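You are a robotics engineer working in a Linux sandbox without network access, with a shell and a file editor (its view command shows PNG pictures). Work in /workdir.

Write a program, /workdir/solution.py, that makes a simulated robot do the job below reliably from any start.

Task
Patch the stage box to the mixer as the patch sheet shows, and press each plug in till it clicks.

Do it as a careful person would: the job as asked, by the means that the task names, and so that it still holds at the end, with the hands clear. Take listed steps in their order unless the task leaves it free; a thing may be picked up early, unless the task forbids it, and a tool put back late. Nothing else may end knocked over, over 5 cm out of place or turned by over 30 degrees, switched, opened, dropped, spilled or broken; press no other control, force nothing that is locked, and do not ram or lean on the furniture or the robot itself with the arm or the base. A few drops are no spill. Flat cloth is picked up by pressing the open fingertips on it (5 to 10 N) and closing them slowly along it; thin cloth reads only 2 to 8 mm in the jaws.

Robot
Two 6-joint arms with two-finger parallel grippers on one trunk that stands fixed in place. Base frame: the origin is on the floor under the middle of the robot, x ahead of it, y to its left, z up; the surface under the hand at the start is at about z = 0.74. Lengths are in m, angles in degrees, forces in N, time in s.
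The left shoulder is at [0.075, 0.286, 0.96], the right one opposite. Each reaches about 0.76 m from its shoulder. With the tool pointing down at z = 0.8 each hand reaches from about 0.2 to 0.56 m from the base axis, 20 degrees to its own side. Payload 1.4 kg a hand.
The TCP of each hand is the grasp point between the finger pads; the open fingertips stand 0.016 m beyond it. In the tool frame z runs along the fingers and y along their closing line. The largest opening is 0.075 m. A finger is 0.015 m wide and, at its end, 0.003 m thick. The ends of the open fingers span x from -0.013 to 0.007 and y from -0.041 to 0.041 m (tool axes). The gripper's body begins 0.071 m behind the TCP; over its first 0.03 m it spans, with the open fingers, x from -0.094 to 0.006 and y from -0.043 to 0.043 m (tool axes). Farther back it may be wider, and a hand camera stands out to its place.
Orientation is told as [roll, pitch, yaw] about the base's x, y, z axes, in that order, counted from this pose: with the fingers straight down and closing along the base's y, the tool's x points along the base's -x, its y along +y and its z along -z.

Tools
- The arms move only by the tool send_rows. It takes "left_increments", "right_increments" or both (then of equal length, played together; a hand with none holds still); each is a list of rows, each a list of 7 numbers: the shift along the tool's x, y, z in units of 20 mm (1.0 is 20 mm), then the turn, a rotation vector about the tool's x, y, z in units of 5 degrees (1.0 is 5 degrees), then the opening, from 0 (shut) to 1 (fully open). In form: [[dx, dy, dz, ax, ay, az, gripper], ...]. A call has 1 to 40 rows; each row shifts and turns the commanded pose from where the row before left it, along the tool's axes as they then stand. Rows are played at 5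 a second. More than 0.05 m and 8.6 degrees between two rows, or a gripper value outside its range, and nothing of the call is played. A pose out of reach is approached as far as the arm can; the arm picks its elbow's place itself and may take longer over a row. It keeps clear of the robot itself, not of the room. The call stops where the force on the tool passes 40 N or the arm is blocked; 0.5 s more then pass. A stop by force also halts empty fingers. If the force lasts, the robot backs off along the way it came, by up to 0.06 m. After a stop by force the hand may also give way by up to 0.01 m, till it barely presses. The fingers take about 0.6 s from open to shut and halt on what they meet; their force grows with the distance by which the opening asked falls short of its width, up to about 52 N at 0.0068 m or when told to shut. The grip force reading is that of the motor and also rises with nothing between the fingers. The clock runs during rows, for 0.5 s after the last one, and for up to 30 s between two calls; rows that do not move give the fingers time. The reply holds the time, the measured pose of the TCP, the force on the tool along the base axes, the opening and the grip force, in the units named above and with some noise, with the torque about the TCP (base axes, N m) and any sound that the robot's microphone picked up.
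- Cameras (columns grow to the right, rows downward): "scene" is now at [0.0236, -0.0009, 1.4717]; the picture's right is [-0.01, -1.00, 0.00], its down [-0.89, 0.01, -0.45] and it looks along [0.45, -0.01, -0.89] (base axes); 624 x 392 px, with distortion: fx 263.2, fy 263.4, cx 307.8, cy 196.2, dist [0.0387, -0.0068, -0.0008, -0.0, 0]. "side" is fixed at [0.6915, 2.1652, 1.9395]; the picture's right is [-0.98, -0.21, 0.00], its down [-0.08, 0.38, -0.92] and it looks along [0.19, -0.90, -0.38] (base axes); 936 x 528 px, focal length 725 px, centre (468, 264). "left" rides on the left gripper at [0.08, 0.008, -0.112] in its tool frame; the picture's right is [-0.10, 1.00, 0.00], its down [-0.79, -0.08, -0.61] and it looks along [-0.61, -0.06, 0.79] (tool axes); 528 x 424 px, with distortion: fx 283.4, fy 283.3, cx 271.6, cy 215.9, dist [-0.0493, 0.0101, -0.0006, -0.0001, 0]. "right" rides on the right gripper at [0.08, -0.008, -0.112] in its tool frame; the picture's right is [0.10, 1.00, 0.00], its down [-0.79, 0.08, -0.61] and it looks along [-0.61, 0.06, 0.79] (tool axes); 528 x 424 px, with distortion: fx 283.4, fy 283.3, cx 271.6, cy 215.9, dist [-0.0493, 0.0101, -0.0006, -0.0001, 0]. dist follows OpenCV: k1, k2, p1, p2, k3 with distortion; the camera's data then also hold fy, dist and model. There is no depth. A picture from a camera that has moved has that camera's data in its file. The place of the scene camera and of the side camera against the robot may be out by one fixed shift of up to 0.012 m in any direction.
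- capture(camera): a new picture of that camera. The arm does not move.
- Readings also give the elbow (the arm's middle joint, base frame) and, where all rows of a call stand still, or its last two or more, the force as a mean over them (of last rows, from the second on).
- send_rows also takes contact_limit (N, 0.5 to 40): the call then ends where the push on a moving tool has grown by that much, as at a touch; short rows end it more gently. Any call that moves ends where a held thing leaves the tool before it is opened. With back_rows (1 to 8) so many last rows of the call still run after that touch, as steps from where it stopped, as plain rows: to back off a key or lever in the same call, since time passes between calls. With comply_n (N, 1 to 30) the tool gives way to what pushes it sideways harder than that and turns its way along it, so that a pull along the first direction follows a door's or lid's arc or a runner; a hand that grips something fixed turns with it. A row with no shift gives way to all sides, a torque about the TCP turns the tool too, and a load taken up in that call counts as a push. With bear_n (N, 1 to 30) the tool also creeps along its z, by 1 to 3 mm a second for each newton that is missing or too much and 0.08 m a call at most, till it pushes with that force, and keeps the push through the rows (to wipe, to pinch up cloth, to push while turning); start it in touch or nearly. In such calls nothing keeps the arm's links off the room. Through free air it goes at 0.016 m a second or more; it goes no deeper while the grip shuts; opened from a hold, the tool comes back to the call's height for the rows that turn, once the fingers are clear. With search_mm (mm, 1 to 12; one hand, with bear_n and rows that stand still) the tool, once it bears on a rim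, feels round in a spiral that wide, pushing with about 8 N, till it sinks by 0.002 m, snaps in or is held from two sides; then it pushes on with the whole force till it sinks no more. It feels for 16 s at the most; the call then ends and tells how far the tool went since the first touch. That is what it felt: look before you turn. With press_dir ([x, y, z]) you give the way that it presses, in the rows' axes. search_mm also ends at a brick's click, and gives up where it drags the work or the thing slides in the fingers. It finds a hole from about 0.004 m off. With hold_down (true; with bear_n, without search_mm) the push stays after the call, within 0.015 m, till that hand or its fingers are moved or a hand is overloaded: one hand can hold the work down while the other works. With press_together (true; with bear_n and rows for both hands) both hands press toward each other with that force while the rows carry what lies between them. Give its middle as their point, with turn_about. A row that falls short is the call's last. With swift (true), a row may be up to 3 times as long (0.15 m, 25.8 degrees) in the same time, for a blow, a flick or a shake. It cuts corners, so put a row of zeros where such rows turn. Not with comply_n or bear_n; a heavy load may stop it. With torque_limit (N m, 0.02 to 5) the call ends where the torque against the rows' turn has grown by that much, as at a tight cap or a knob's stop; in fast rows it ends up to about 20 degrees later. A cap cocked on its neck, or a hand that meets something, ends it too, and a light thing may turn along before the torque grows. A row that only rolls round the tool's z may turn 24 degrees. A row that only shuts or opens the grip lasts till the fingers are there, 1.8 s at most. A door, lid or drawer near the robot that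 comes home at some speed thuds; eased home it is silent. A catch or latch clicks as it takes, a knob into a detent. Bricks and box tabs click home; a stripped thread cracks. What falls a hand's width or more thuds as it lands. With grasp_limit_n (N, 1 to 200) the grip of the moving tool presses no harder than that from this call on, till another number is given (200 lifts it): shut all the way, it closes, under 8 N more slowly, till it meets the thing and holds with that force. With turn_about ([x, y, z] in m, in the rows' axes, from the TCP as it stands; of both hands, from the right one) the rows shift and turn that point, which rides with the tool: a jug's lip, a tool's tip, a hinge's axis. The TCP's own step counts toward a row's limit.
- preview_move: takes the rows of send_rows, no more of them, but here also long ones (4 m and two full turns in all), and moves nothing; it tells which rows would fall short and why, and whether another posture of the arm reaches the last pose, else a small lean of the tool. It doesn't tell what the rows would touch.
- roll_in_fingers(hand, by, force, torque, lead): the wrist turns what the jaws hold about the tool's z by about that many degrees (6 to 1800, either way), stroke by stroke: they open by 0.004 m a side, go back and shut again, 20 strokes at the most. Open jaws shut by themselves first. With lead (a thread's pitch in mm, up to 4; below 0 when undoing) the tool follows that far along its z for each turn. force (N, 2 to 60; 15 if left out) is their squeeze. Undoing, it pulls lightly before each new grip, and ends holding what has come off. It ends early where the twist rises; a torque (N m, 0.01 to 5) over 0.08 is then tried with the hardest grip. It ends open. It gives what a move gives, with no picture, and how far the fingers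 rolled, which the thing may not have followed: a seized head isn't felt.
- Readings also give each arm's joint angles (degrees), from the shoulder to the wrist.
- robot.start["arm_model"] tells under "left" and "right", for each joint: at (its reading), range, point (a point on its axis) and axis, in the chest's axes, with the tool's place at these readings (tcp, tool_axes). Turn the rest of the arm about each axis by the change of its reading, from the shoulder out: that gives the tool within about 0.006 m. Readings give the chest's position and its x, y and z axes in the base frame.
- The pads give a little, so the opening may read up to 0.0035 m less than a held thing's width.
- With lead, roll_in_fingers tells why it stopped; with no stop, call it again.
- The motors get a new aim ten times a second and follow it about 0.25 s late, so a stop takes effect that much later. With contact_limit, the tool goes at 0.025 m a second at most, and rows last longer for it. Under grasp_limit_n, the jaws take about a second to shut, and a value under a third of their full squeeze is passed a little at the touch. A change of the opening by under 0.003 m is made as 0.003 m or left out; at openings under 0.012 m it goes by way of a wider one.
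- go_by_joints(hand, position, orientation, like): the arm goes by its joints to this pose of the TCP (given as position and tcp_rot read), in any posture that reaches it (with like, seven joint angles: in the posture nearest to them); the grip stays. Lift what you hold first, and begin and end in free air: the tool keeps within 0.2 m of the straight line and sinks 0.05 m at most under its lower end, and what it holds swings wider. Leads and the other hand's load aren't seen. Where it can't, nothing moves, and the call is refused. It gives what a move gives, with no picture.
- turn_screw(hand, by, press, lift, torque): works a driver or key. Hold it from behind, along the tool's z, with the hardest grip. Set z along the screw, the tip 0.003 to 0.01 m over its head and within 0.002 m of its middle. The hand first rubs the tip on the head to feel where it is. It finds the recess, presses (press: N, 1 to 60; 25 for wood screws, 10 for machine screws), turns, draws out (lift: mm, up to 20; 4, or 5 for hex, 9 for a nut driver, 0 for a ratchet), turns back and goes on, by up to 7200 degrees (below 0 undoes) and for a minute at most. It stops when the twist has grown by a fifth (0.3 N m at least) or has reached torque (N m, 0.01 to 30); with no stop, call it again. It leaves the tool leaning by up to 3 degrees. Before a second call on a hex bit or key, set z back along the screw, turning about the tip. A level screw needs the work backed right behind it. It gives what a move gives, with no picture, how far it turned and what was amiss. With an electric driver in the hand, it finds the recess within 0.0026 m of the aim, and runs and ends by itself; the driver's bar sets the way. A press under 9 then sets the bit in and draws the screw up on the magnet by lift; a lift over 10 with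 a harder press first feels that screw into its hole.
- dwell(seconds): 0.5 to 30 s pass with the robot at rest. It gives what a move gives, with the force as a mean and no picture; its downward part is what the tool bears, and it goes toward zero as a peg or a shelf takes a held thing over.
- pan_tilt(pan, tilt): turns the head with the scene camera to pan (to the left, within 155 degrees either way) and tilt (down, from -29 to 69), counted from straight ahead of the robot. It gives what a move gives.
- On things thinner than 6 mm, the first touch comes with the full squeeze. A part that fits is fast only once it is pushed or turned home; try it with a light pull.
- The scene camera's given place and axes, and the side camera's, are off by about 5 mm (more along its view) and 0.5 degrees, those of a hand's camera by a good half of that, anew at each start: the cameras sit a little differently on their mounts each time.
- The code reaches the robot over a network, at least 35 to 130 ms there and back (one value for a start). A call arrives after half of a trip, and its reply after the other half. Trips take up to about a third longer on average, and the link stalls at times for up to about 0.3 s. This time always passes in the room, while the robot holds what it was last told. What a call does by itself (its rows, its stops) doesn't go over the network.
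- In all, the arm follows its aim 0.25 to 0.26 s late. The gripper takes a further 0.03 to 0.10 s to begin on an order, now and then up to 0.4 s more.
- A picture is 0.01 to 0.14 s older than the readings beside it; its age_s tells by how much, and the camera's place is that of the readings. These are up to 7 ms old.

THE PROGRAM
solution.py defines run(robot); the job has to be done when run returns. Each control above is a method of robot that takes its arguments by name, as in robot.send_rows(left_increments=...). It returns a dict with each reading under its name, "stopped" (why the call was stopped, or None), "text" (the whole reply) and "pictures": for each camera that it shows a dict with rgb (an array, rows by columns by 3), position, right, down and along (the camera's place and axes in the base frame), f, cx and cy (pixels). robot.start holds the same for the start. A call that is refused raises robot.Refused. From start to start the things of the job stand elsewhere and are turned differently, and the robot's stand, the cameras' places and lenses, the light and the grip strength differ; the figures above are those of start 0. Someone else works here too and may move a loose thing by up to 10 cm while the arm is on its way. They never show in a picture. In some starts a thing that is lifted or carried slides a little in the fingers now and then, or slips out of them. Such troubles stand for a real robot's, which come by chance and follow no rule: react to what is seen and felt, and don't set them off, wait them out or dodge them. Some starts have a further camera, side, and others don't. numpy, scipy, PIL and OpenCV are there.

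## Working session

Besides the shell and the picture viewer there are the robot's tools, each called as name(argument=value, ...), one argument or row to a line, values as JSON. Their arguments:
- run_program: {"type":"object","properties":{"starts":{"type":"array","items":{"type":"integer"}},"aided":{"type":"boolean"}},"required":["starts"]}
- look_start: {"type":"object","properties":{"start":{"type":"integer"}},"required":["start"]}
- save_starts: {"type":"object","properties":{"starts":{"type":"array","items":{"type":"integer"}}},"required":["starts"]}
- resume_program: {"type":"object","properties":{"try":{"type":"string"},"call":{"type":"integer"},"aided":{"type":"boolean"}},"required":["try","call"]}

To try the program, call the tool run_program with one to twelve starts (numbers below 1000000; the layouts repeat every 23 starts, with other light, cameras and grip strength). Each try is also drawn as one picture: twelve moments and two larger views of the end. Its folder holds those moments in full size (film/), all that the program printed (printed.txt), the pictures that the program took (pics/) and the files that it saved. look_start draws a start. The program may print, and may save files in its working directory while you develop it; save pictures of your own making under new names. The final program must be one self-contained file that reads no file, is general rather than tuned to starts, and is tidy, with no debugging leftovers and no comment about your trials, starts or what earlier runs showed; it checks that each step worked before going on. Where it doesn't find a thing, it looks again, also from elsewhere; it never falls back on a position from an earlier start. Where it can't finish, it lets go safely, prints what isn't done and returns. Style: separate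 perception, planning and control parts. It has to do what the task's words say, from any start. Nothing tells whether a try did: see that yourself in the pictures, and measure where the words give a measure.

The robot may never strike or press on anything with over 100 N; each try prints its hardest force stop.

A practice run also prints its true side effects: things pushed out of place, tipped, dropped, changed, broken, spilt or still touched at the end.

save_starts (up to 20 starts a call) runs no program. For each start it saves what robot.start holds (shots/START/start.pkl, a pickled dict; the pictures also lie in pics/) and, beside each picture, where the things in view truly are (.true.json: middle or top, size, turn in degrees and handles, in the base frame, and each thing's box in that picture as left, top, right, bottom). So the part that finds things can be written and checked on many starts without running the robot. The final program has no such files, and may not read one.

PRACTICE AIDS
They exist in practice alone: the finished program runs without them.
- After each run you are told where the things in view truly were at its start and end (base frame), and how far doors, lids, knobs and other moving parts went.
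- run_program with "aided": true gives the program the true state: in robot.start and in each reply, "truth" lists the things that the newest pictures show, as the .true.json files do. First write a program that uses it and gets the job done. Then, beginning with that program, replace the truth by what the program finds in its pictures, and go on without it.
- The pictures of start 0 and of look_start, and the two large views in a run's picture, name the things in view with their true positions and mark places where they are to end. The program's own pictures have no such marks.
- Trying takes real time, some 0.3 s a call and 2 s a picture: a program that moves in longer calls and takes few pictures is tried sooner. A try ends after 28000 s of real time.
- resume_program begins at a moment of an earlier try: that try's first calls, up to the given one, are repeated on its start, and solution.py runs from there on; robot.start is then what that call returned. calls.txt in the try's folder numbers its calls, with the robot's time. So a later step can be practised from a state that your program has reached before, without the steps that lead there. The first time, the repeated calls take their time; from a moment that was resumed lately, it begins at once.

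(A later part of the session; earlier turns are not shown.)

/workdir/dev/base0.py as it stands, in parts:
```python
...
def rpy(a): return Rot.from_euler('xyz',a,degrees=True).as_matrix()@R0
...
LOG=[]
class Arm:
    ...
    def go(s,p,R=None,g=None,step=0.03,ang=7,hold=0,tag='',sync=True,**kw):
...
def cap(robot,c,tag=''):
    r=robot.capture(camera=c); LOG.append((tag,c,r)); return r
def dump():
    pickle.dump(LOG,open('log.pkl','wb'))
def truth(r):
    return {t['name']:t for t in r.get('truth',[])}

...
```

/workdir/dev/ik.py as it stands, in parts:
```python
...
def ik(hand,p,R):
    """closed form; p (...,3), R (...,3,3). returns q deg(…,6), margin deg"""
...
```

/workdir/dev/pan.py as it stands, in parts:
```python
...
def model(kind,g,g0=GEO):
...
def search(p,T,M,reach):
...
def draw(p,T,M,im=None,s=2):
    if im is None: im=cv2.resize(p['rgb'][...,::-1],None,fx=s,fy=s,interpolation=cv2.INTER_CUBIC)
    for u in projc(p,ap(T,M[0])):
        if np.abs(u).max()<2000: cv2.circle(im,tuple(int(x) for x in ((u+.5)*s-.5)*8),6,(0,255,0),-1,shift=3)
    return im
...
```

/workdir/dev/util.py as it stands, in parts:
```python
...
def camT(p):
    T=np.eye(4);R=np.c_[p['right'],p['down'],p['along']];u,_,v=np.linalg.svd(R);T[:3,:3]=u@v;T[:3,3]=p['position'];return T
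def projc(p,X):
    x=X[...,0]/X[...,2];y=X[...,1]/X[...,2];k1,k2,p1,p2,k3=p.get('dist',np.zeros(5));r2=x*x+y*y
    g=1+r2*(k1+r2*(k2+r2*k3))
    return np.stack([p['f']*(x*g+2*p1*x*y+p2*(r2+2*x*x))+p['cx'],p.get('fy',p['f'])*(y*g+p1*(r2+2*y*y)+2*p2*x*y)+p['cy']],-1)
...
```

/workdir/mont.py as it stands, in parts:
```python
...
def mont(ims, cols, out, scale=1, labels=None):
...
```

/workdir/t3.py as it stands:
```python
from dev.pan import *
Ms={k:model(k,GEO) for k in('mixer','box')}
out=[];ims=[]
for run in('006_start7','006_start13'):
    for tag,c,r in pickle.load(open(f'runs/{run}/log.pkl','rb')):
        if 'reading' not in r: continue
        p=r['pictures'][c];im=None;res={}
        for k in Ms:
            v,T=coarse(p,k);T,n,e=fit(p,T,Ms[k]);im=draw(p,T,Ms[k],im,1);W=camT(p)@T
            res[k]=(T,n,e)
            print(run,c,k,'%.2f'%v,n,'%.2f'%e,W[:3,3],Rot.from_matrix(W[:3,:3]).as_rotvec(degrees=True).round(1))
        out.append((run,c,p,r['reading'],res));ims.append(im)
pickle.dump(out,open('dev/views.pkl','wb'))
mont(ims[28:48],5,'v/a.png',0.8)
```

```bash
cd /workdir; python3 t3.py > /dev/null 2>&1; cat > t4.py <<'E'
from dev.pan import *
from scipy.sparse import lil_matrix
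V=pickle.load(open('dev/views.pkl','rb'))
runs=sorted({v[0] for v in V})
g=dict(GEO);g['kn_z']=11
# init: camera from nominal + box pose
items=[]
rel={}
for r in runs:
    rel[r]=np.median([(np.linalg.inv(camT(v[2]))@np.eye(4),np.r_[(camT(v[2])@v[4]['box'][0])[:2,3]-(camT(v[2])@v[4]['mixer'][0])[:2,3]])[1] for v in V if v[0]==r],0)
    rel[r]=np.r_[rel[r],-0.0,np.radians(-1.5 if '7' in r else -3)]
def relT(x): return se3(np.r_[x[:3],0,0,x[3]])
for run,c,p,rd,res in V:
    W=camT(p)@res['box'][0]; B=res['box'][0]
    if abs(W[1,3]-np.median([(camT(v[2])@v[4]['box'][0])[1,3] for v in V if v[0]==run and v[1]==c]))>0.02: continue
    items.append([run,c,p,B@np.linalg.inv(relT(rel[run])),rd])
keys=[k for k in g if k not in('mw','scr_x','scr_y','fl_z','far')]
for it,reach in enumerate((8,6,4,3,2,2,2)):
    Ms={k:model(k,g) for k in('mixer','box')}
    obs=[]
    for run,c,p,T,rd in items:
        obs.append([search(p,T,Ms['mixer'],reach),search(p,T@relT(rel[run]),Ms['box'],reach)])
    def resid(i,x,gg,rl,M):
        run,c,p,T,rd=items[i];T=T@se3(x);o=[]
        for (q,n,w),P,TT in zip(obs[i],M,(T,T@relT(rl))):
            k=w>0;o.append((((projc(p,ap(TT,P[k]))-q[k])*n[k]).sum(1)-x[6])*w[k])
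        return np.concatenate(o)
    for inner in range(4):
        M0=[model(k,g)[0] for k in('mixer','box')]
        Mk=[[model(k,{**g,kk:g[kk]+0.01})[0] for k in('mixer','box')] for kk in keys]
        ng=len(keys)+4*len(runs);S=np.eye(ng)*0.05;b=np.zeros(ng);back=[];alle=[]
        for i,(run,c,p,T,rd) in enumerate(items):
            x0=np.r_[np.zeros(6),rd.get('bloom',0)];r0=resid(i,x0,g,rel[run],M0);w=1/np.sqrt(1+(r0/(reach/6))**2);alle.append(r0)
            A=np.stack([(resid(i,x0+1e-5*e,g,rel[run],M0)-r0)/1e-5 for e in np.eye(7)],1)*w[:,None]
            B=np.zeros((len(r0),ng))
            if it>0:
                for j in range(len(keys)): B[:,j]=(resid(i,x0,g,rel[run],Mk[j])-r0)/0.01
            for j in range(4): B[:,len(keys)+4*runs.index(run)+j]=(resid(i,x0,g,rel[run]+1e-5*np.eye(4)[j],M0)-r0)/1e-5*1e-3
            B*=w[:,None];r=r0*w;Ai=np.linalg.inv(A.T@A+1e-6*np.eye(7));AB=A.T@B
            S+=B.T@B-AB.T@Ai@AB;b+=B.T@r-AB.T@Ai@(A.T@r);back.append((Ai,AB,A.T@r))
        d=-np.linalg.solve(S,b)
        for j,k in enumerate(keys): g[k]+=d[j]
        for j,r in enumerate(runs): rel[r]=rel[r]+d[len(keys)+4*j:][:4]*1e-3
        for itm,(Ai,AB,Ar) in zip(items,back):
            x=-Ai@(Ar+AB@d);itm[3]=itm[3]@se3(x);itm[4]['bloom']=itm[4].get('bloom',0)+x[6]
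    print(reach,np.median(np.abs(np.concatenate(alle))),rel)
sd=np.sqrt(np.diag(np.linalg.inv(S)))*0.25
print({k:(round(float(g[k]),2),round(float(s),2)) for k,s in zip(keys,sd)})
print([round(i[4]['bloom'],2) for i in items])
pickle.dump((items,rel,g),open('dev/ba.pkl','wb'))
Ms={k:model(k,g) for k in('mixer','box')}
ims=[]
for run,c,p,T,rd in items[::9]:
    im=draw(p,T,Ms['mixer']);ims.append(draw(p,T@relT(rel[run]),Ms['box'],im)[:560])
mont(ims[:6],2,'v/a.png')
E
time python3 t4.py
```

```text
8 0.5179229639177859 {'006_start13': array([ 0.11  , -0.0034, -0.0004, -0.0585]), '006_start7': array([ 0.1258,  0.0011, -0.0013, -0.0251])}
6 0.1887870994533919 {'006_start13': array([ 0.1098, -0.0037,  0.0001, -0.0595]), '006_start7': array([ 0.1254,  0.0014,  0.    , -0.0254])}
4 0.16992180298191784 {'006_start13': array([ 0.1101, -0.0038,  0.0002, -0.0595]), '006_start7': array([ 0.1257,  0.0014,  0.0002, -0.0255])}
3 0.16242219420579057 {'006_start13': array([ 0.1103, -0.0038,  0.0002, -0.0595]), '006_start7': array([ 0.1259,  0.0014,  0.0002, -0.0256])}
2 0.15728167081936062 {'006_start13': array([ 0.1105, -0.0038,  0.0001, -0.0595]), '006_start7': array([ 0.1261,  0.0014,  0.0001, -0.0256])}
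2 0.15653531266399484 {'006_start13': array([ 0.1105, -0.0038,  0.    , -0.0595]), '006_start7': array([ 0.1262,  0.0014,  0.0001, -0.0256])}
2 0.1567264620154626 {'006_start13': array([ 0.1105, -0.0038,  0.0001, -0.0594]), '006_start7': array([ 0.1262,  0.0014,  0.0001, -0.0256])}
{'pitch': (44.37, 0.01), 'mk_x': (-17.31, 0.4), 'mk_l': (4.69, 0.02), 'mk_w': (4.99, 0.01), 'mk_z': (1.71, 0.01), 'lab_x': (-34.37, 0.4), 'lab_l': (17.09, 0.01), 'lab_w': (30.27, 0.01), 'fl_l': (31.92, 1.01), 'fl_w': (26.98, 0.02), 'fl_x': (-4.14, 0.59), 'st_x': (-41.56, 0.4), 'st_l': (34.39, 0.02), 'st_w': (277.86, 0.05), 'red_x': (-56.68, 0.4), 'blue_x': (-81.87, 0.4), 'kn_r': (5.42, 0.01), 'kn_z': (9.0, 0.01), 'hole_r': (9.29, 0.01), 'hole_x': (-4.64, 0.4), 'bpitch': (44.34, 0.01), 'bfar': (21.0, 0.4), 'bw': (285.53, 0.06)}
[np.float64(0.54), np.float64(0.53), np.float64(0.5), np.float64(0.56), np.float64(0.54), np.float64(0.49), np.float64(0.49), np.float64(0.54), np.float64(0.52), np.float64(0.54), np.float64(0.47), np.float64(0.5), np.float64(0.55), np.float64(0.37), np.float64(0.34), np.float64(0.36), np.float64(0.35), np.float64(0.34), np.float64(0.36), np.float64(0.34), np.float64(0.35), np.float64(0.33), np.float64(0.32), np.float64(0.36), np.float64(0.36), np.float64(0.32), np.float64(0.32), np.float64(0.52), np.float64(0.51), np.float64(0.47), np.float64(0.48), np.float64(0.51), np.float64(0.44), np.float64(0.44), np.float64(0.52), np.float64(0.5), np.float64(0.53), np.float64(0.46), np.float64(0.5), np.float64(0.48), np.float64(0.27), np.float64(0.32), np.float64(0.26), np.float64(0.28), np.float64(0.32), np.float64(0.27), np.float64(0.27), np.float64(0.27), np.float64(0.32), np.float64(0.31), np.float64(0.23), np.float64(0.23), np.float64(0.26), np.float64(0.3)]
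real	0m12.786s
user	0m12.502s
sys	0m0.384s
```

View /workdir/v/a.png

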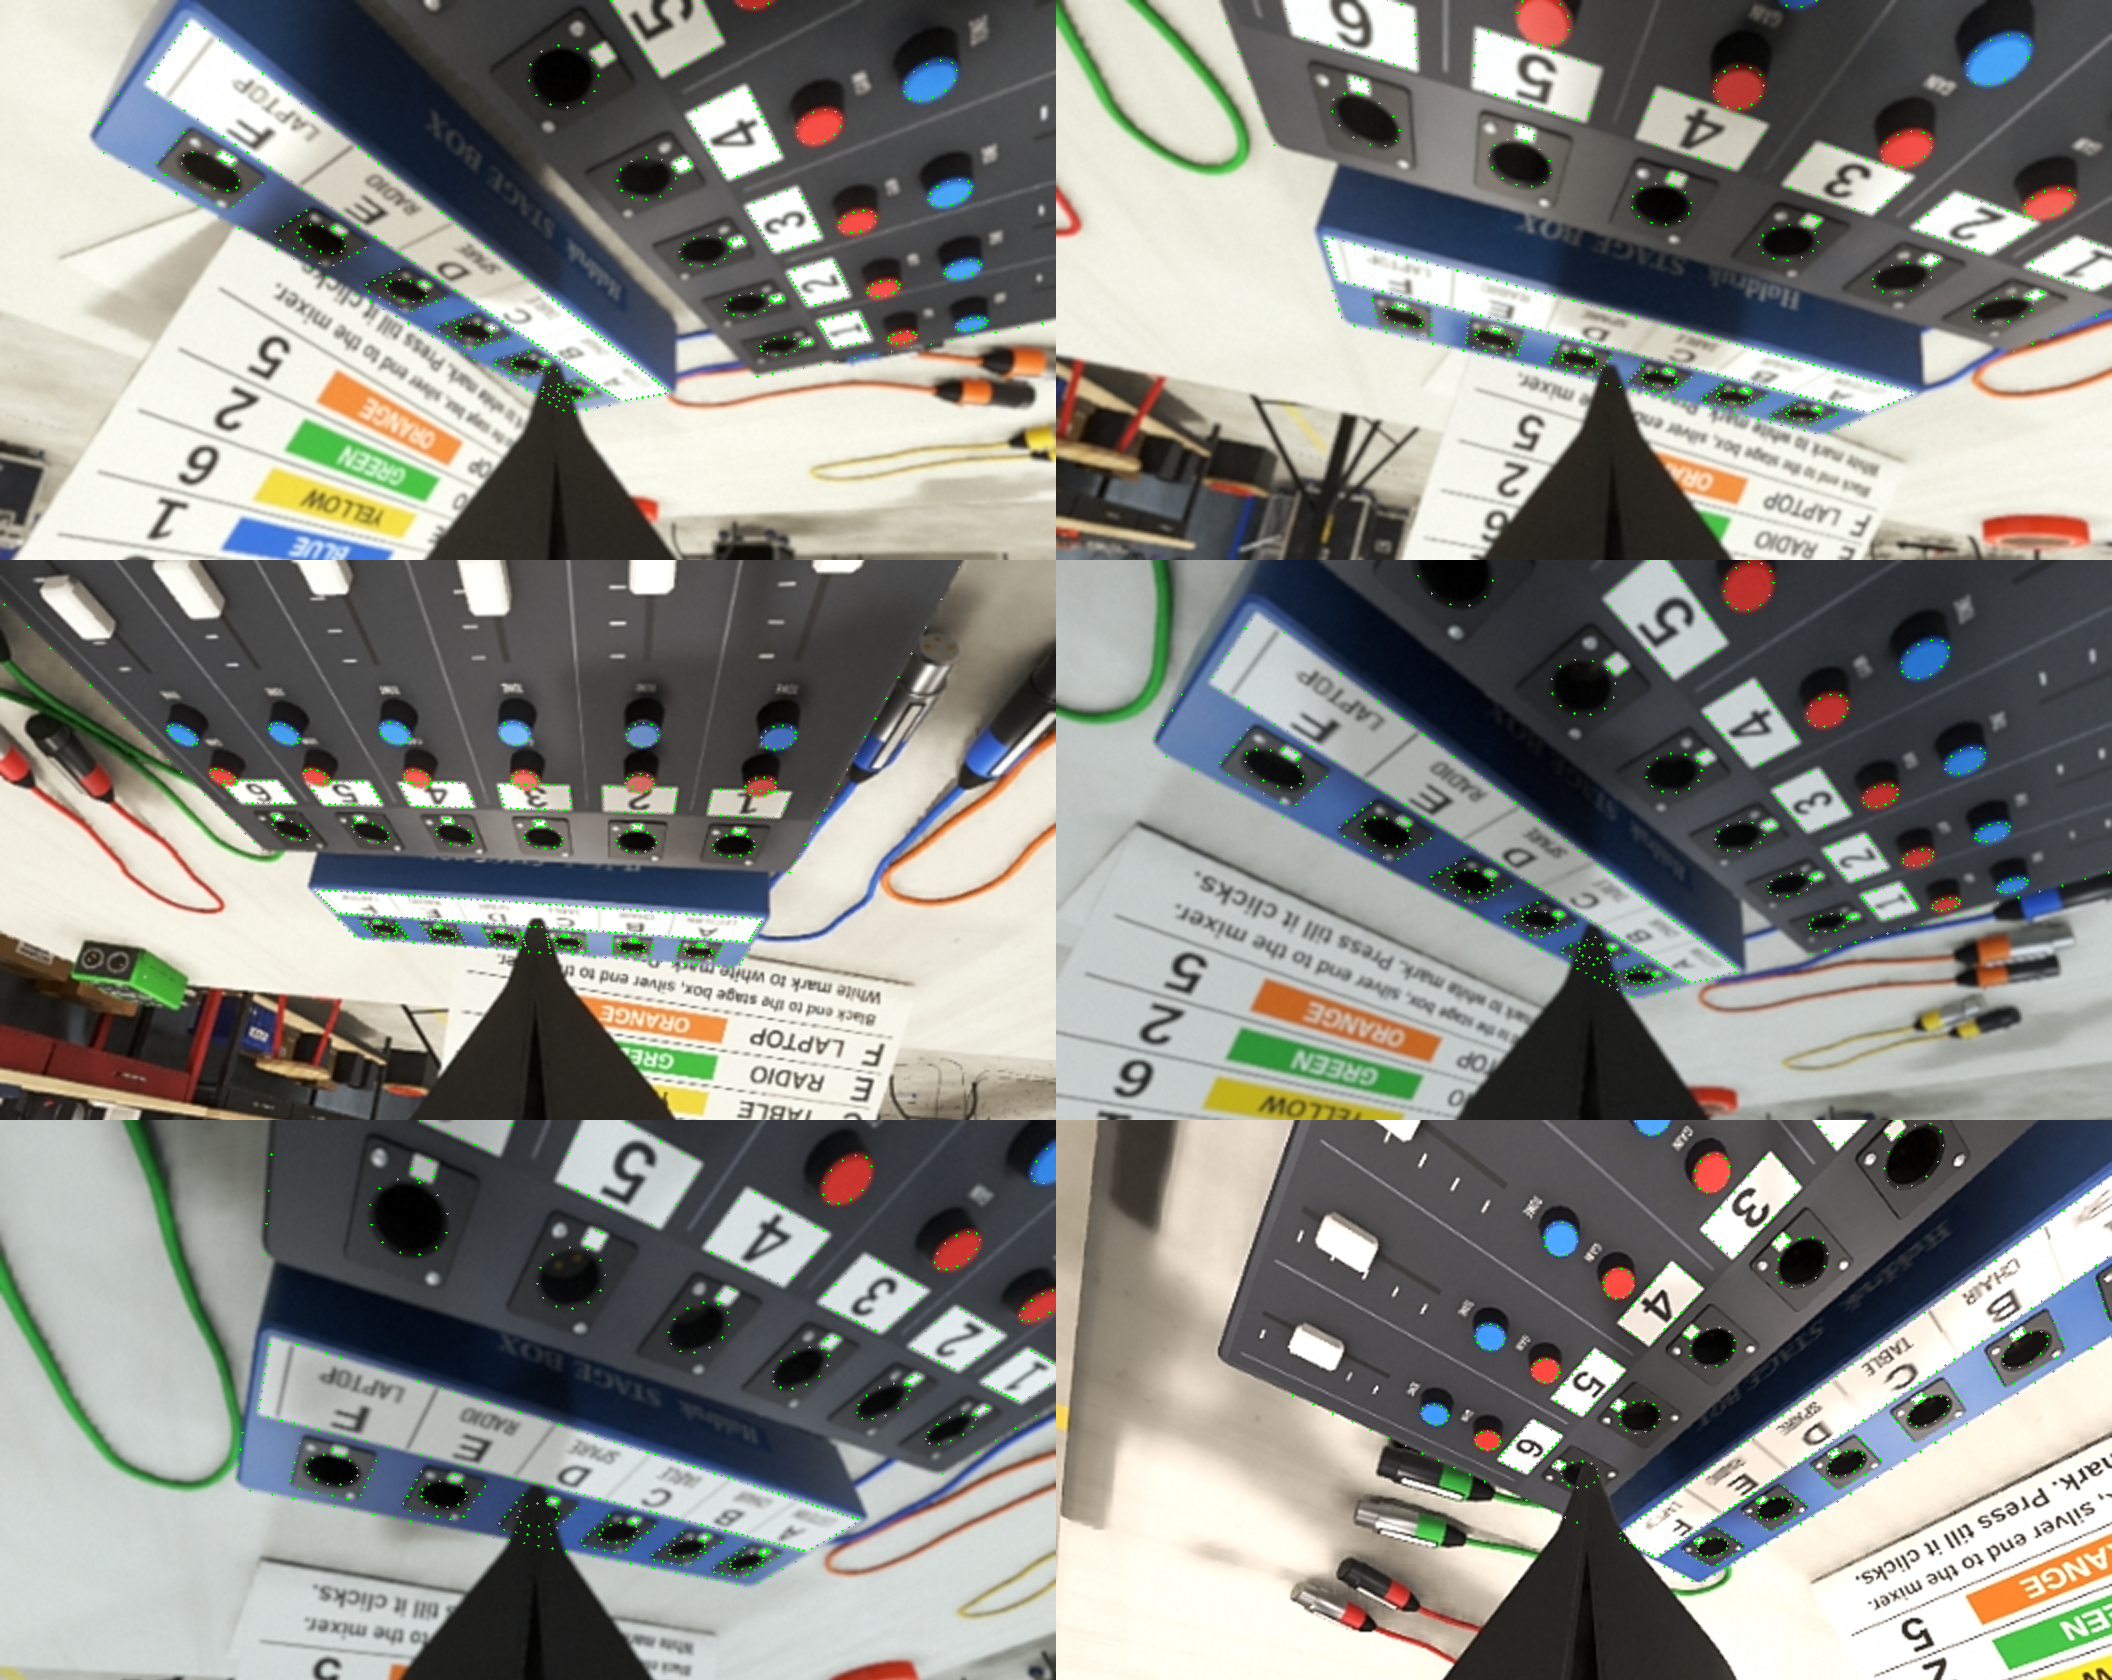

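```bash
cd /workdir; python3 - <<'E'
s=open('t4.py').read()
s=s.replace("g=dict(GEO);g['kn_z']=11","g=dict(GEO);g.update(kn_z=9,mk_x=-12.6,mk_l=4.7,mk_w=5,mk_z=1.7,lab_x=-29.5,lab_w=30,st_x=-36.6,st_l=34,st_w=276,red_x=-51.6,blue_x=-76.6,kn_r=5.4,bfar=25,fl_x=0)")
s=s.replace("('mw','scr_x','scr_y','fl_z','far')","('pitch','bpitch','hole_x','scr_x','scr_y','far','fl_l')")
s=s.replace("items.append([run,c,p,","p.pop('sm',None);p['sm']=cv2.GaussianBlur(255*(p['rgb'].astype(np.float32)/255)**GAM,(0,0),0.7)\n    items.append([run,c,p,").replace("V=pickle","GAM=float(sys.argv[1]);V=pickle")
s=s.replace("print([round(i[4]['bloom'],2) for i in items])","print(np.round([i[4]['bloom'] for i in items[::4]],2))").replace("    print(reach,","    if it==6:print(reach,")
open('t4.py','w').write(s)
E
python3 t4.py 2.2; python3 t4.py 1; python3 t4.py 1.6
cat > t5.py <<'E'
from dev.pan import *
items,rel,g=pickle.load(open('dev/ba.pkl','rb'))
def chain(h,q):
    s=1 if h=='left' else -1
    pts=np.array([[0.06,0.3*s,0.919],[0.08,0.3*s,0.96],[0.08,0.3*s,1.224],[0.325,0.3*s,1.284],[0.399,0.3*s,1.324],[0.434,0.3*s,1.284]])
    ax=np.array([[0,0,-s],[0,1,0],[0,1,0],[0,1,0],[0,0,s],[-s,0,0]],float)
    at=[0,0,90,0,90,0];T=np.eye(4);P=[];A=[]
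    for k in range(6):
        P.append(ap(T,pts[k]));A.append(T[:3,:3]@ax[k])
        Tk=np.eye(4);Tk[:3,:3]=Rot.from_rotvec(ax[k]*np.radians(q[k]-at[k])).as_matrix();Tk[:3,3]=pts[k]-Tk[:3,:3]@pts[k];T=T@Tk
    return np.array(P),np.array(A)
for run in rel:
  data=[]
  for r,c,p,T,rd in items:
    if r!=run: continue
    q=np.array(rd[c+'_joint angles'])[[0,1,3,4,5,6]];P,A=chain(c,q);C=camT(p)
    tcp=np.array(rd[c+'_position'])
    ms=[(0.5*(P[1]+P[2]),1.2,2),(0.5*(P[2]+P[3]),1.0,3),(P[4],0.8,4),(0.5*(P[5]+tcp),0.7,6)]
    tq=np.array([sum(np.cross(x-P[j],[0,0,-9.81*m])@A[j] for x,m,n in ms if j<n) for j in range(6)])
    data.append((c,C,T,P,A,tq,q))
  for mode in ('none','cam','joint','joint+cam','joint+cam+sag'):
    def res(x,full=False):
        M=se3(np.r_[x[0],x[1],0.788+x[3],0,0,x[2]]);o=[]
        for c,C,T,P,A,tq,q in data:
            y=x[4:22] if c=='left' else x[22:40]
            dq=y[:6]*('joint' in mode)+y[12:18]*tq*('sag' in mode)
            D=np.eye(4)
            for k in range(6):
                Tk=np.eye(4);Tk[:3,:3]=Rot.from_rotvec(A[k]*dq[k]).as_matrix();Tk[:3,3]=P[k]-Tk[:3,:3]@P[k];D=D@Tk
            Ct=D@C@se3(y[6:12]*('cam' in mode))
            E=Ct@T@np.linalg.inv(M); pt=Ct[:3,3]+0.137*Ct[:3,2]
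            o.append(np.r_[(ap(E,pt)-pt)*1000,Rot.from_matrix(E[:3,:3]).as_rotvec(degrees=True)*3])
        if full: return np.array(o)
        pr=np.r_[[0.03]*6,[0.003]*3,[0.006]*3,[0.02]*6]
        return np.r_[np.ravel(o),x[4:]/np.r_[pr,pr],x[3]/0.002]
    r=least_squares(res,np.r_[0.42,-0.1,np.zeros(38)],x_scale='jac');e=res(r.x,True)
    print(run,mode,'rms',(np.sqrt((e**2).mean(0))/[1,1,1,3,3,3]).round(2),r.x[:4])
    if 'joint+' in mode:
        for y in(r.x[4:22],r.x[22:40]): print('     dq',np.degrees(y[:6]).round(2),'cam',(y[6:9]*1000).round(1),np.degrees(y[9:12]).round(2),'sag',np.degrees(y[12:]).round(2))
E
python3 t5.py
```

```text
2 0.14305849443308033 {'006_start13': array([ 0.1096, -0.0034, -0.0001, -0.0594]), '006_start7': array([ 0.1251,  0.0016, -0.0001, -0.0255])}
{'mk_x': (-12.86, 0.02), 'mk_l': (4.54, 0.02), 'mk_w': (4.93, 0.01), 'mk_z': (1.59, 0.01), 'lab_x': (-29.74, 0.02), 'lab_l': (16.94, 0.01), 'lab_w': (29.95, 0.01), 'fl_w': (27.26, 0.02), 'fl_z': (0.89, 0.02), 'fl_x': (0.21, 0.03), 'st_x': (-36.81, 0.02), 'st_l': (34.01, 0.02), 'st_w': (275.81, 0.03), 'red_x': (-51.8, 0.02), 'blue_x': (-76.81, 0.02), 'kn_r': (5.09, 0.01), 'kn_z': (9.23, 0.01), 'hole_r': (9.68, 0.01), 'bfar': (25.01, 0.03), 'bw': (282.92, 0.06), 'mw': (281.69, 0.04)}
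[0.21 0.26 0.19 0.22 0.15 0.12 0.17 0.12 0.08 0.17 0.16 0.24 0.22 0.15]
2 0.1538878271773716 {'006_start13': array([ 0.1096, -0.0035, -0.0001, -0.0593]), '006_start7': array([ 0.1251,  0.0015, -0.0001, -0.0256])}
{'mk_x': (-12.72, 0.01), 'mk_l': (4.67, 0.02), 'mk_w': (4.97, 0.01), 'mk_z': (1.6, 0.01), 'lab_x': (-29.67, 0.01), 'lab_l': (16.95, 0.01), 'lab_w': (30.04, 0.01), 'fl_w': (26.74, 0.02), 'fl_z': (0.72, 0.01), 'fl_x': (0.27, 0.02), 'st_x': (-36.82, 0.02), 'st_l': (34.03, 0.02), 'st_w': (275.61, 0.03), 'red_x': (-51.77, 0.01), 'blue_x': (-76.74, 0.01), 'kn_r': (5.38, 0.0), 'kn_z': (8.99, 0.01), 'hole_r': (9.11, 0.01), 'bfar': (24.98, 0.03), 'bw': (282.7, 0.06), 'mw': (281.69, 0.04)}
[0.53 0.54 0.52 0.54 0.34 0.34 0.35 0.49 0.44 0.51 0.25 0.31 0.31 0.25]
2 0.15262883296034405 {'006_start13': array([ 0.1095, -0.0035, -0.0002, -0.0593]), '006_start7': array([ 0.125 ,  0.0015, -0.0002, -0.0256])}
{'mk_x': (-12.99, 0.01), 'mk_l': (4.58, 0.02), 'mk_w': (4.95, 0.01), 'mk_z': (1.62, 0.01), 'lab_x': (-29.9, 0.01), 'lab_l': (16.95, 0.01), 'lab_w': (30.0, 0.01), 'fl_w': (27.11, 0.02), 'fl_z': (0.77, 0.01), 'fl_x': (0.23, 0.02), 'st_x': (-36.87, 0.02), 'st_l': (34.02, 0.02), 'st_w': (275.74, 0.03), 'red_x': (-51.97, 0.01), 'blue_x': (-76.99, 0.01), 'kn_r': (5.21, 0.0), 'kn_z': (9.13, 0.01), 'hole_r': (9.36, 0.01), 'bfar': (24.91, 0.03), 'bw': (282.8, 0.06), 'mw': (281.67, 0.04)}
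[0.35 0.37 0.33 0.36 0.23 0.22 0.25 0.28 0.24 0.32 0.2  0.27 0.27 0.18]
006_start13 none rms [2.06 3.58 3.09 1.54 2.97 0.29] [ 0.3905 -0.0609  0.0057  0.004 ]
006_start13 cam rms [1.41 1.52 2.4  0.9  0.75 0.33] [ 0.3915 -0.0614 -0.0028  0.0072]
006_start13 joint rms [1.09 1.48 0.86 0.17 0.19 0.14] [ 0.3866 -0.0767 -0.0299  0.0001]
006_start13 joint+cam rms [0.8  0.64 0.64 0.11 0.13 0.13] [ 0.3882 -0.0818 -0.0465  0.0023]
     dq [ 2.87  0.31  0.4  -3.62  2.06 -1.13] cam [0.7 4.  3.7] [-0.2   0.28  0.26] sag [-0. -0. -0. -0.  0. -0.]
     dq [-1.73 -0.12  1.14  1.48  1.03  0.82] cam [ 2.2  0.  -3. ] [-0.08 -0.2  -0.19] sag [0. 0. 0. 0. 0. 0.]
006_start13 joint+cam+sag rms [0.75 0.63 0.63 0.08 0.09 0.13] [ 0.3884 -0.0815 -0.0459  0.0017]
     dq [ 2.84  0.2  -0.25 -3.6   2.08 -1.12] cam [0.7 3.4 4.4] [-0.23  0.28  0.25] sag [0.   0.   0.13 0.02 0.65 0.14]
     dq [-1.73 -0.37 -0.15  1.55  1.04  0.79] cam [ 2.4 -1.6 -1.7] [-0.07 -0.18 -0.18] sag [-0.    0.02  0.18  0.43  0.41  0.03]
006_start7 none rms [1.1  2.23 1.92 1.19 1.62 2.17] [ 0.4471 -0.1777 -0.0135  0.007 ]
006_start7 cam rms [0.88 0.7  0.95 0.45 0.39 0.23] [ 0.4525 -0.1766  0.0023  0.0058]
006_start7 joint rms [0.79 1.67 0.97 0.14 0.27 0.13] [ 0.4517 -0.1724  0.02    0.003 ]
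006_start7 joint+cam rms [0.65 0.49 0.8  0.12 0.14 0.11] [ 0.4552 -0.1748  0.0179  0.0016]
     dq [-0.1   0.36  0.4  -0.79  0.93 -0.93] cam [0.1 0.2 3.4] [0.11 0.44 0.39] sag [ 0.  0. -0.  0.  0. -0.]
     dq [ 0.25 -0.22  0.84 -1.95 -0.8  -4.09] cam [-1.9 -0.5  5.6] [ 0.05 -0.08 -0.2 ] sag [0. 0. 0. 0. 0. 0.]
006_start7 joint+cam+sag rms [0.53 0.45 0.76 0.11 0.08 0.11] [ 0.4546 -0.1752  0.0166  0.0017]
     dq [-0.04  0.49 -0.02 -0.73  0.94 -0.93] cam [ 0.1 -0.1  3.6] [0.07 0.43 0.38] sag [-0.   -0.01  0.07  0.06  0.33  0.09]
     dq [ 0.17 -1.01 -0.3  -1.83 -0.76 -4.08] cam [-1.4 -2.4  6.6] [ 0.08 -0.02 -0.17] sag [ 0.    0.06  0.17  0.49 -0.06  0.09]
```

```bash
cd /workdir; cat dev/base0.py dev/ik.py > solution.py; cat >> solution.py <<'E'
def run(robot):
    A={'left':Arm(robot,'left'),'right':Arm(robot,'right')}
    TT=truth(robot.start); c=np.array(TT['six channel mixer']['centre'])
    rng=np.random.default_rng(2)
    def shot(h,tag):
        cap(robot,h,tag);LOG[-1][2]['reading']={k:v for k,v in last[0].items() if k!='pictures'}
    last=[None]
    for h,s,col in (('right',-1,'green'),('left',1,'blue')):
        a=A[h]; o=A['left' if h=='right' else 'right']
        o.go([0.25,-0.42*s,1.0],rpy([0,-10,0]))
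        pc=np.array(TT[col+' male plug']['centre'])/2+np.array(TT[col+' female plug']['centre'])/2
        n=0
        while n<14:
            tgt=pc+[0.02,-0.03*s,0]
            R=rpy([rng.uniform(-25,25),rng.uniform(-30,35),-s*rng.uniform(-10,70)])
            d=R@np.array([-0.4,0,0.92])
            cam=tgt-d*rng.uniform(0.15,0.24)
            p=cam-R@np.array([0.08,0.008*s,-0.112])
            if p[2]<0.825 or cam[2]<0.86 or (p+R@[-0.094,0,-0.07])[2]<0.83 or p[0]>c[0]+0.17 or ik(h,p,R)[1]<8: continue
            last[0]=a.go(p,R,g=0.0 if n%2 else 1.0);shot(h,'plug')
            n+=1
        a.go(a.p+[0,0,0.08])
    L,R=A['left'],A['right']
    R.go([0.36,-0.06,1.0],rpy([0,-15,75]),g=0.0)
    for rp in ([0,0,0],[0,0,-45],[0,0,-90],[0,0,45],[0,-30,-90],[0,-30,0],[0,0,75]):
        last[0]=L.go([0.36,0.12,0.87],rpy(rp),g=0.25);shot('right','hand');shot('scene','hand')
    R.go([0.36,-0.12,0.95],rpy([0,-45,90]),g=0.5);L.go([0.36,0.10,0.95],rpy([0,-45,-90]),g=0.25)
    r=robot.preview_move(right_increments=[[float(x) for x in R.R.T@np.array([0,0.01,0])/0.02]+[0,0,0,0.5]]*22);print(r['text'])
    dump()
E
```

```text
(no output)
```

run_program(
  starts=[9],
  aided=true,
)

```text
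start 9: the program ran to its end; ended at 104 s after 85 calls; force stops 0; side effects: none; picture: runs/007_start9/film.png
truly, at the start (base frame, m): red lead middle [0.556, -0.413, 0.745]; red female plug middle [0.412, -0.411, 0.75], turned 79.0 degrees; red male plug middle [0.418, -0.46, 0.75], turned 96.0 degrees; blue lead middle [0.608, 0.044, 0.744]; blue female plug middle [0.494, 0.129, 0.75], turned -175.0 degrees; blue male plug middle [0.467, 0.087, 0.75], turned 169.0 degrees; yellow lead middle [0.598, 0.305, 0.744]; yellow female plug middle [0.461, 0.353, 0.75], turned 63.0 degrees; yellow male plug middle [0.452, 0.304, 0.75], turned -91.0 degrees; green lead middle [0.587, -0.351, 0.745]; green female plug middle [0.45, -0.303, 0.75], turned -105.0 degrees; green male plug middle [0.443, -0.351, 0.75], turned -94.0 degrees; orange lead middle [0.486, 0.215, 0.744]; orange female plug middle [0.341, 0.22, 0.75], turned 80.0 degrees; orange male plug middle [0.347, 0.17, 0.75], turned -74.0 degrees; six channel mixer middle [0.374, -0.116, 0.77], turned -88.0 degrees
truly, at the end (base frame, m): red lead middle [0.556, -0.413, 0.745]; red female plug middle [0.412, -0.411, 0.75], turned 79.0 degrees; red male plug middle [0.418, -0.46, 0.75], turned 96.0 degrees; blue lead middle [0.608, 0.044, 0.744]; blue female plug middle [0.494, 0.129, 0.75], turned -175.0 degrees; blue male plug middle [0.467, 0.087, 0.75], turned 169.0 degrees; yellow lead middle [0.598, 0.305, 0.744]; yellow female plug middle [0.461, 0.353, 0.75], turned 63.0 degrees; yellow male plug middle [0.452, 0.304, 0.75], turned -91.0 degrees; green lead middle [0.587, -0.351, 0.745]; green female plug middle [0.45, -0.303, 0.75], turned -105.0 degrees; green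 male plug middle [0.443, -0.351, 0.75], turned -94.0 degrees; orange lead middle [0.486, 0.215, 0.744]; orange female plug middle [0.341, 0.22, 0.75], turned 80.0 degrees; orange male plug middle [0.347, 0.17, 0.75], turned -74.0 degrees; six channel mixer middle [0.374, -0.116, 0.77], turned -88.0 degrees
 cmd [0.4616 0.1026 0.8402] [  1.  -19.5 -44.6] err mm [-0.6  0.6 -3.3] deg [ 0.3  0.6 -0.2] F [7.5, -5.6, -1.3] w 0.075 0.1 stop None [] {}
 left t59.0 cmd [0.4751 0.0655 0.8292] [ 14.1   1.6 -58.1] err mm [ 0.2 -0.5  1.6] deg [-0.3 -0.1  0. ] F [-10.2, 8.1, -0.1] w 0.0 32.3 stop None [] {}
 left t61.1 cmd [0.5021 0.1083 0.8255] [-16.  -16.7 -64.3] err mm [ 0.4 -1.3  1.1] deg [-0.1 -0.3  0.2] F [4.3, -1.3, -1.3] w 0.075 0.0 stop None [] {}
 left t63.1 cmd [0.4679 0.0775 0.8251] [ 12.9 -11.7 -52.1] err mm [-2.1  0.7 -3.6] deg [ 0.1  0.7 -0. ] F [-0.8, 1.0, -0.5] w 0.0 34.9 stop None [] {}
 left t65.7 cmd [0.4619 0.0445 0.8263] [ 13.5 -23.4   6.4] err mm [0.3 0.6 2.3] deg [-0.3  0.1 -0.1] F [-3.5, 4.4, -0.2] w 0.075 0.1 stop None [] {}
 left t67.9 cmd [0.4479 0.0618 0.8435] [ 20.4  -9.9 -37.5] err mm [-0.1  1.7 -3.7] deg [0.6 0.2 0.4] F [5.5, -4.0, -0.2] w 0.0 34.1 stop None [] {}
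 left t69.3 cmd [0.4479 0.0618 0.9235] [ 20.4  -9.9 -37.5] err mm [-0.4  2.2 -3.6] deg [0.6 0.2 0.3] F [-6.4, 7.2, -1.4] w 0.0 34.7 stop None [] {}
 right t72.5 cmd [ 0.36 -0.06  1.  ] [  0. -15.  75.] err mm [-11.3 -49.1   0.3] deg [ -0.5   0.5 -10.8] F [-7.5, -4.1, -4.4] w 0.0 38.4 stop None [] {}
     resync
 left t74.6 cmd [0.36 0.12 0.87] [0. 0. 0.] err mm [-0.6 -0.2 -0.9] deg [ 0.4  0.4 -0.2] F [7.3, -3.9, -0.5] w 0.0189 0.1 stop None [] {}
 left t77.0 cmd [0.36 0.12 0.87] [  0.   0. -45.] err mm [ 0.2  0.6 -0.2] deg [0.1 0.1 0.2] F [-2.9, 0.9, -0.1] w 0.0189 0.1 stop None [] {}
 left t79.4 cmd [0.36 0.12 0.87] [  0.   0. -90.] err mm [-0.5  0.3 -1.6] deg [0.4 0.4 0. ] F [6.7, -3.7, -0.3] w 0.0189 0.0 stop None [] {}
 left t84.3 cmd [0.36 0.12 0.87] [ 0.  0. 45.] err mm [-1.5 -1.2 -1.8] deg [ 0.3  0.6 -0.4] F [3.7, -2.4, -0.2] w 0.0189 0.0 stop None [] {}
 left t89.4 cmd [0.36 0.12 0.87] [  0. -30. -90.] err mm [ 0.1  0.2 -1.1] deg [0. 0. 0.] F [-4.6, -0.2, -0.8] w 0.0189 0.0 stop None [] {}
 left t92.9 cmd [0.36 0.12 0.87] [  0. -30.   0.] err mm [-0.8  0.6  0.1] deg [-0.3 -0.  -0.2] F [-1.3, 2.2, 0.2] w 0.0189 0.0 stop None [] {}
 left t96.3 cmd [0.36 0.12 0.87] [ 0.  0. 75.] err mm [0.1 0.2 1.5] deg [-0.3 -0.2 -0.3] F [-0.8, -0.5, -0.5] w 0.0189 0.1 stop None [] {}
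 right t98.4 cmd [ 0.36 -0.12  0.95] [  0. -45.  90.] err mm [-2.4  1.   2.9] deg [-0.3  0.1  0.3] F [0.0, 1.0, 1.1] w 0.0381 0.2 stop None [] {}
 left t104.0 cmd [0.36 0.1  0.95] [ -0. -45. -90.] err mm [-1.4 -1.4 -0.1] deg [-0.1  0.1 -0.2] F [4.5, 0.0, -0.3] w 0.0189 0.1 stop None [] {}
every row is in reach
```

```bash
cd /workdir; python3 - <<'E'
from dev.util import *
L=pickle.load(open('runs/007_start9/log.pkl','rb'))
ims=[r['pictures'][c]['rgb'][::-1,::-1,::-1].copy() for t,c,r in L if t=='hand' and c=='right']
ims+=[r['pictures'][c]['rgb'][:,:528,::-1].copy() for t,c,r in L if t=='hand' and c=='scene'][:2]
mont(ims,3,'v/a.png',1.2)
ims=[r['pictures'][c]['rgb'][:300,:,::-1].copy() for t,c,r in L if t=='plug']
mont(ims,6,'v/b.png',0.65,list(range(28)))
E
```

```text
(no output)
```

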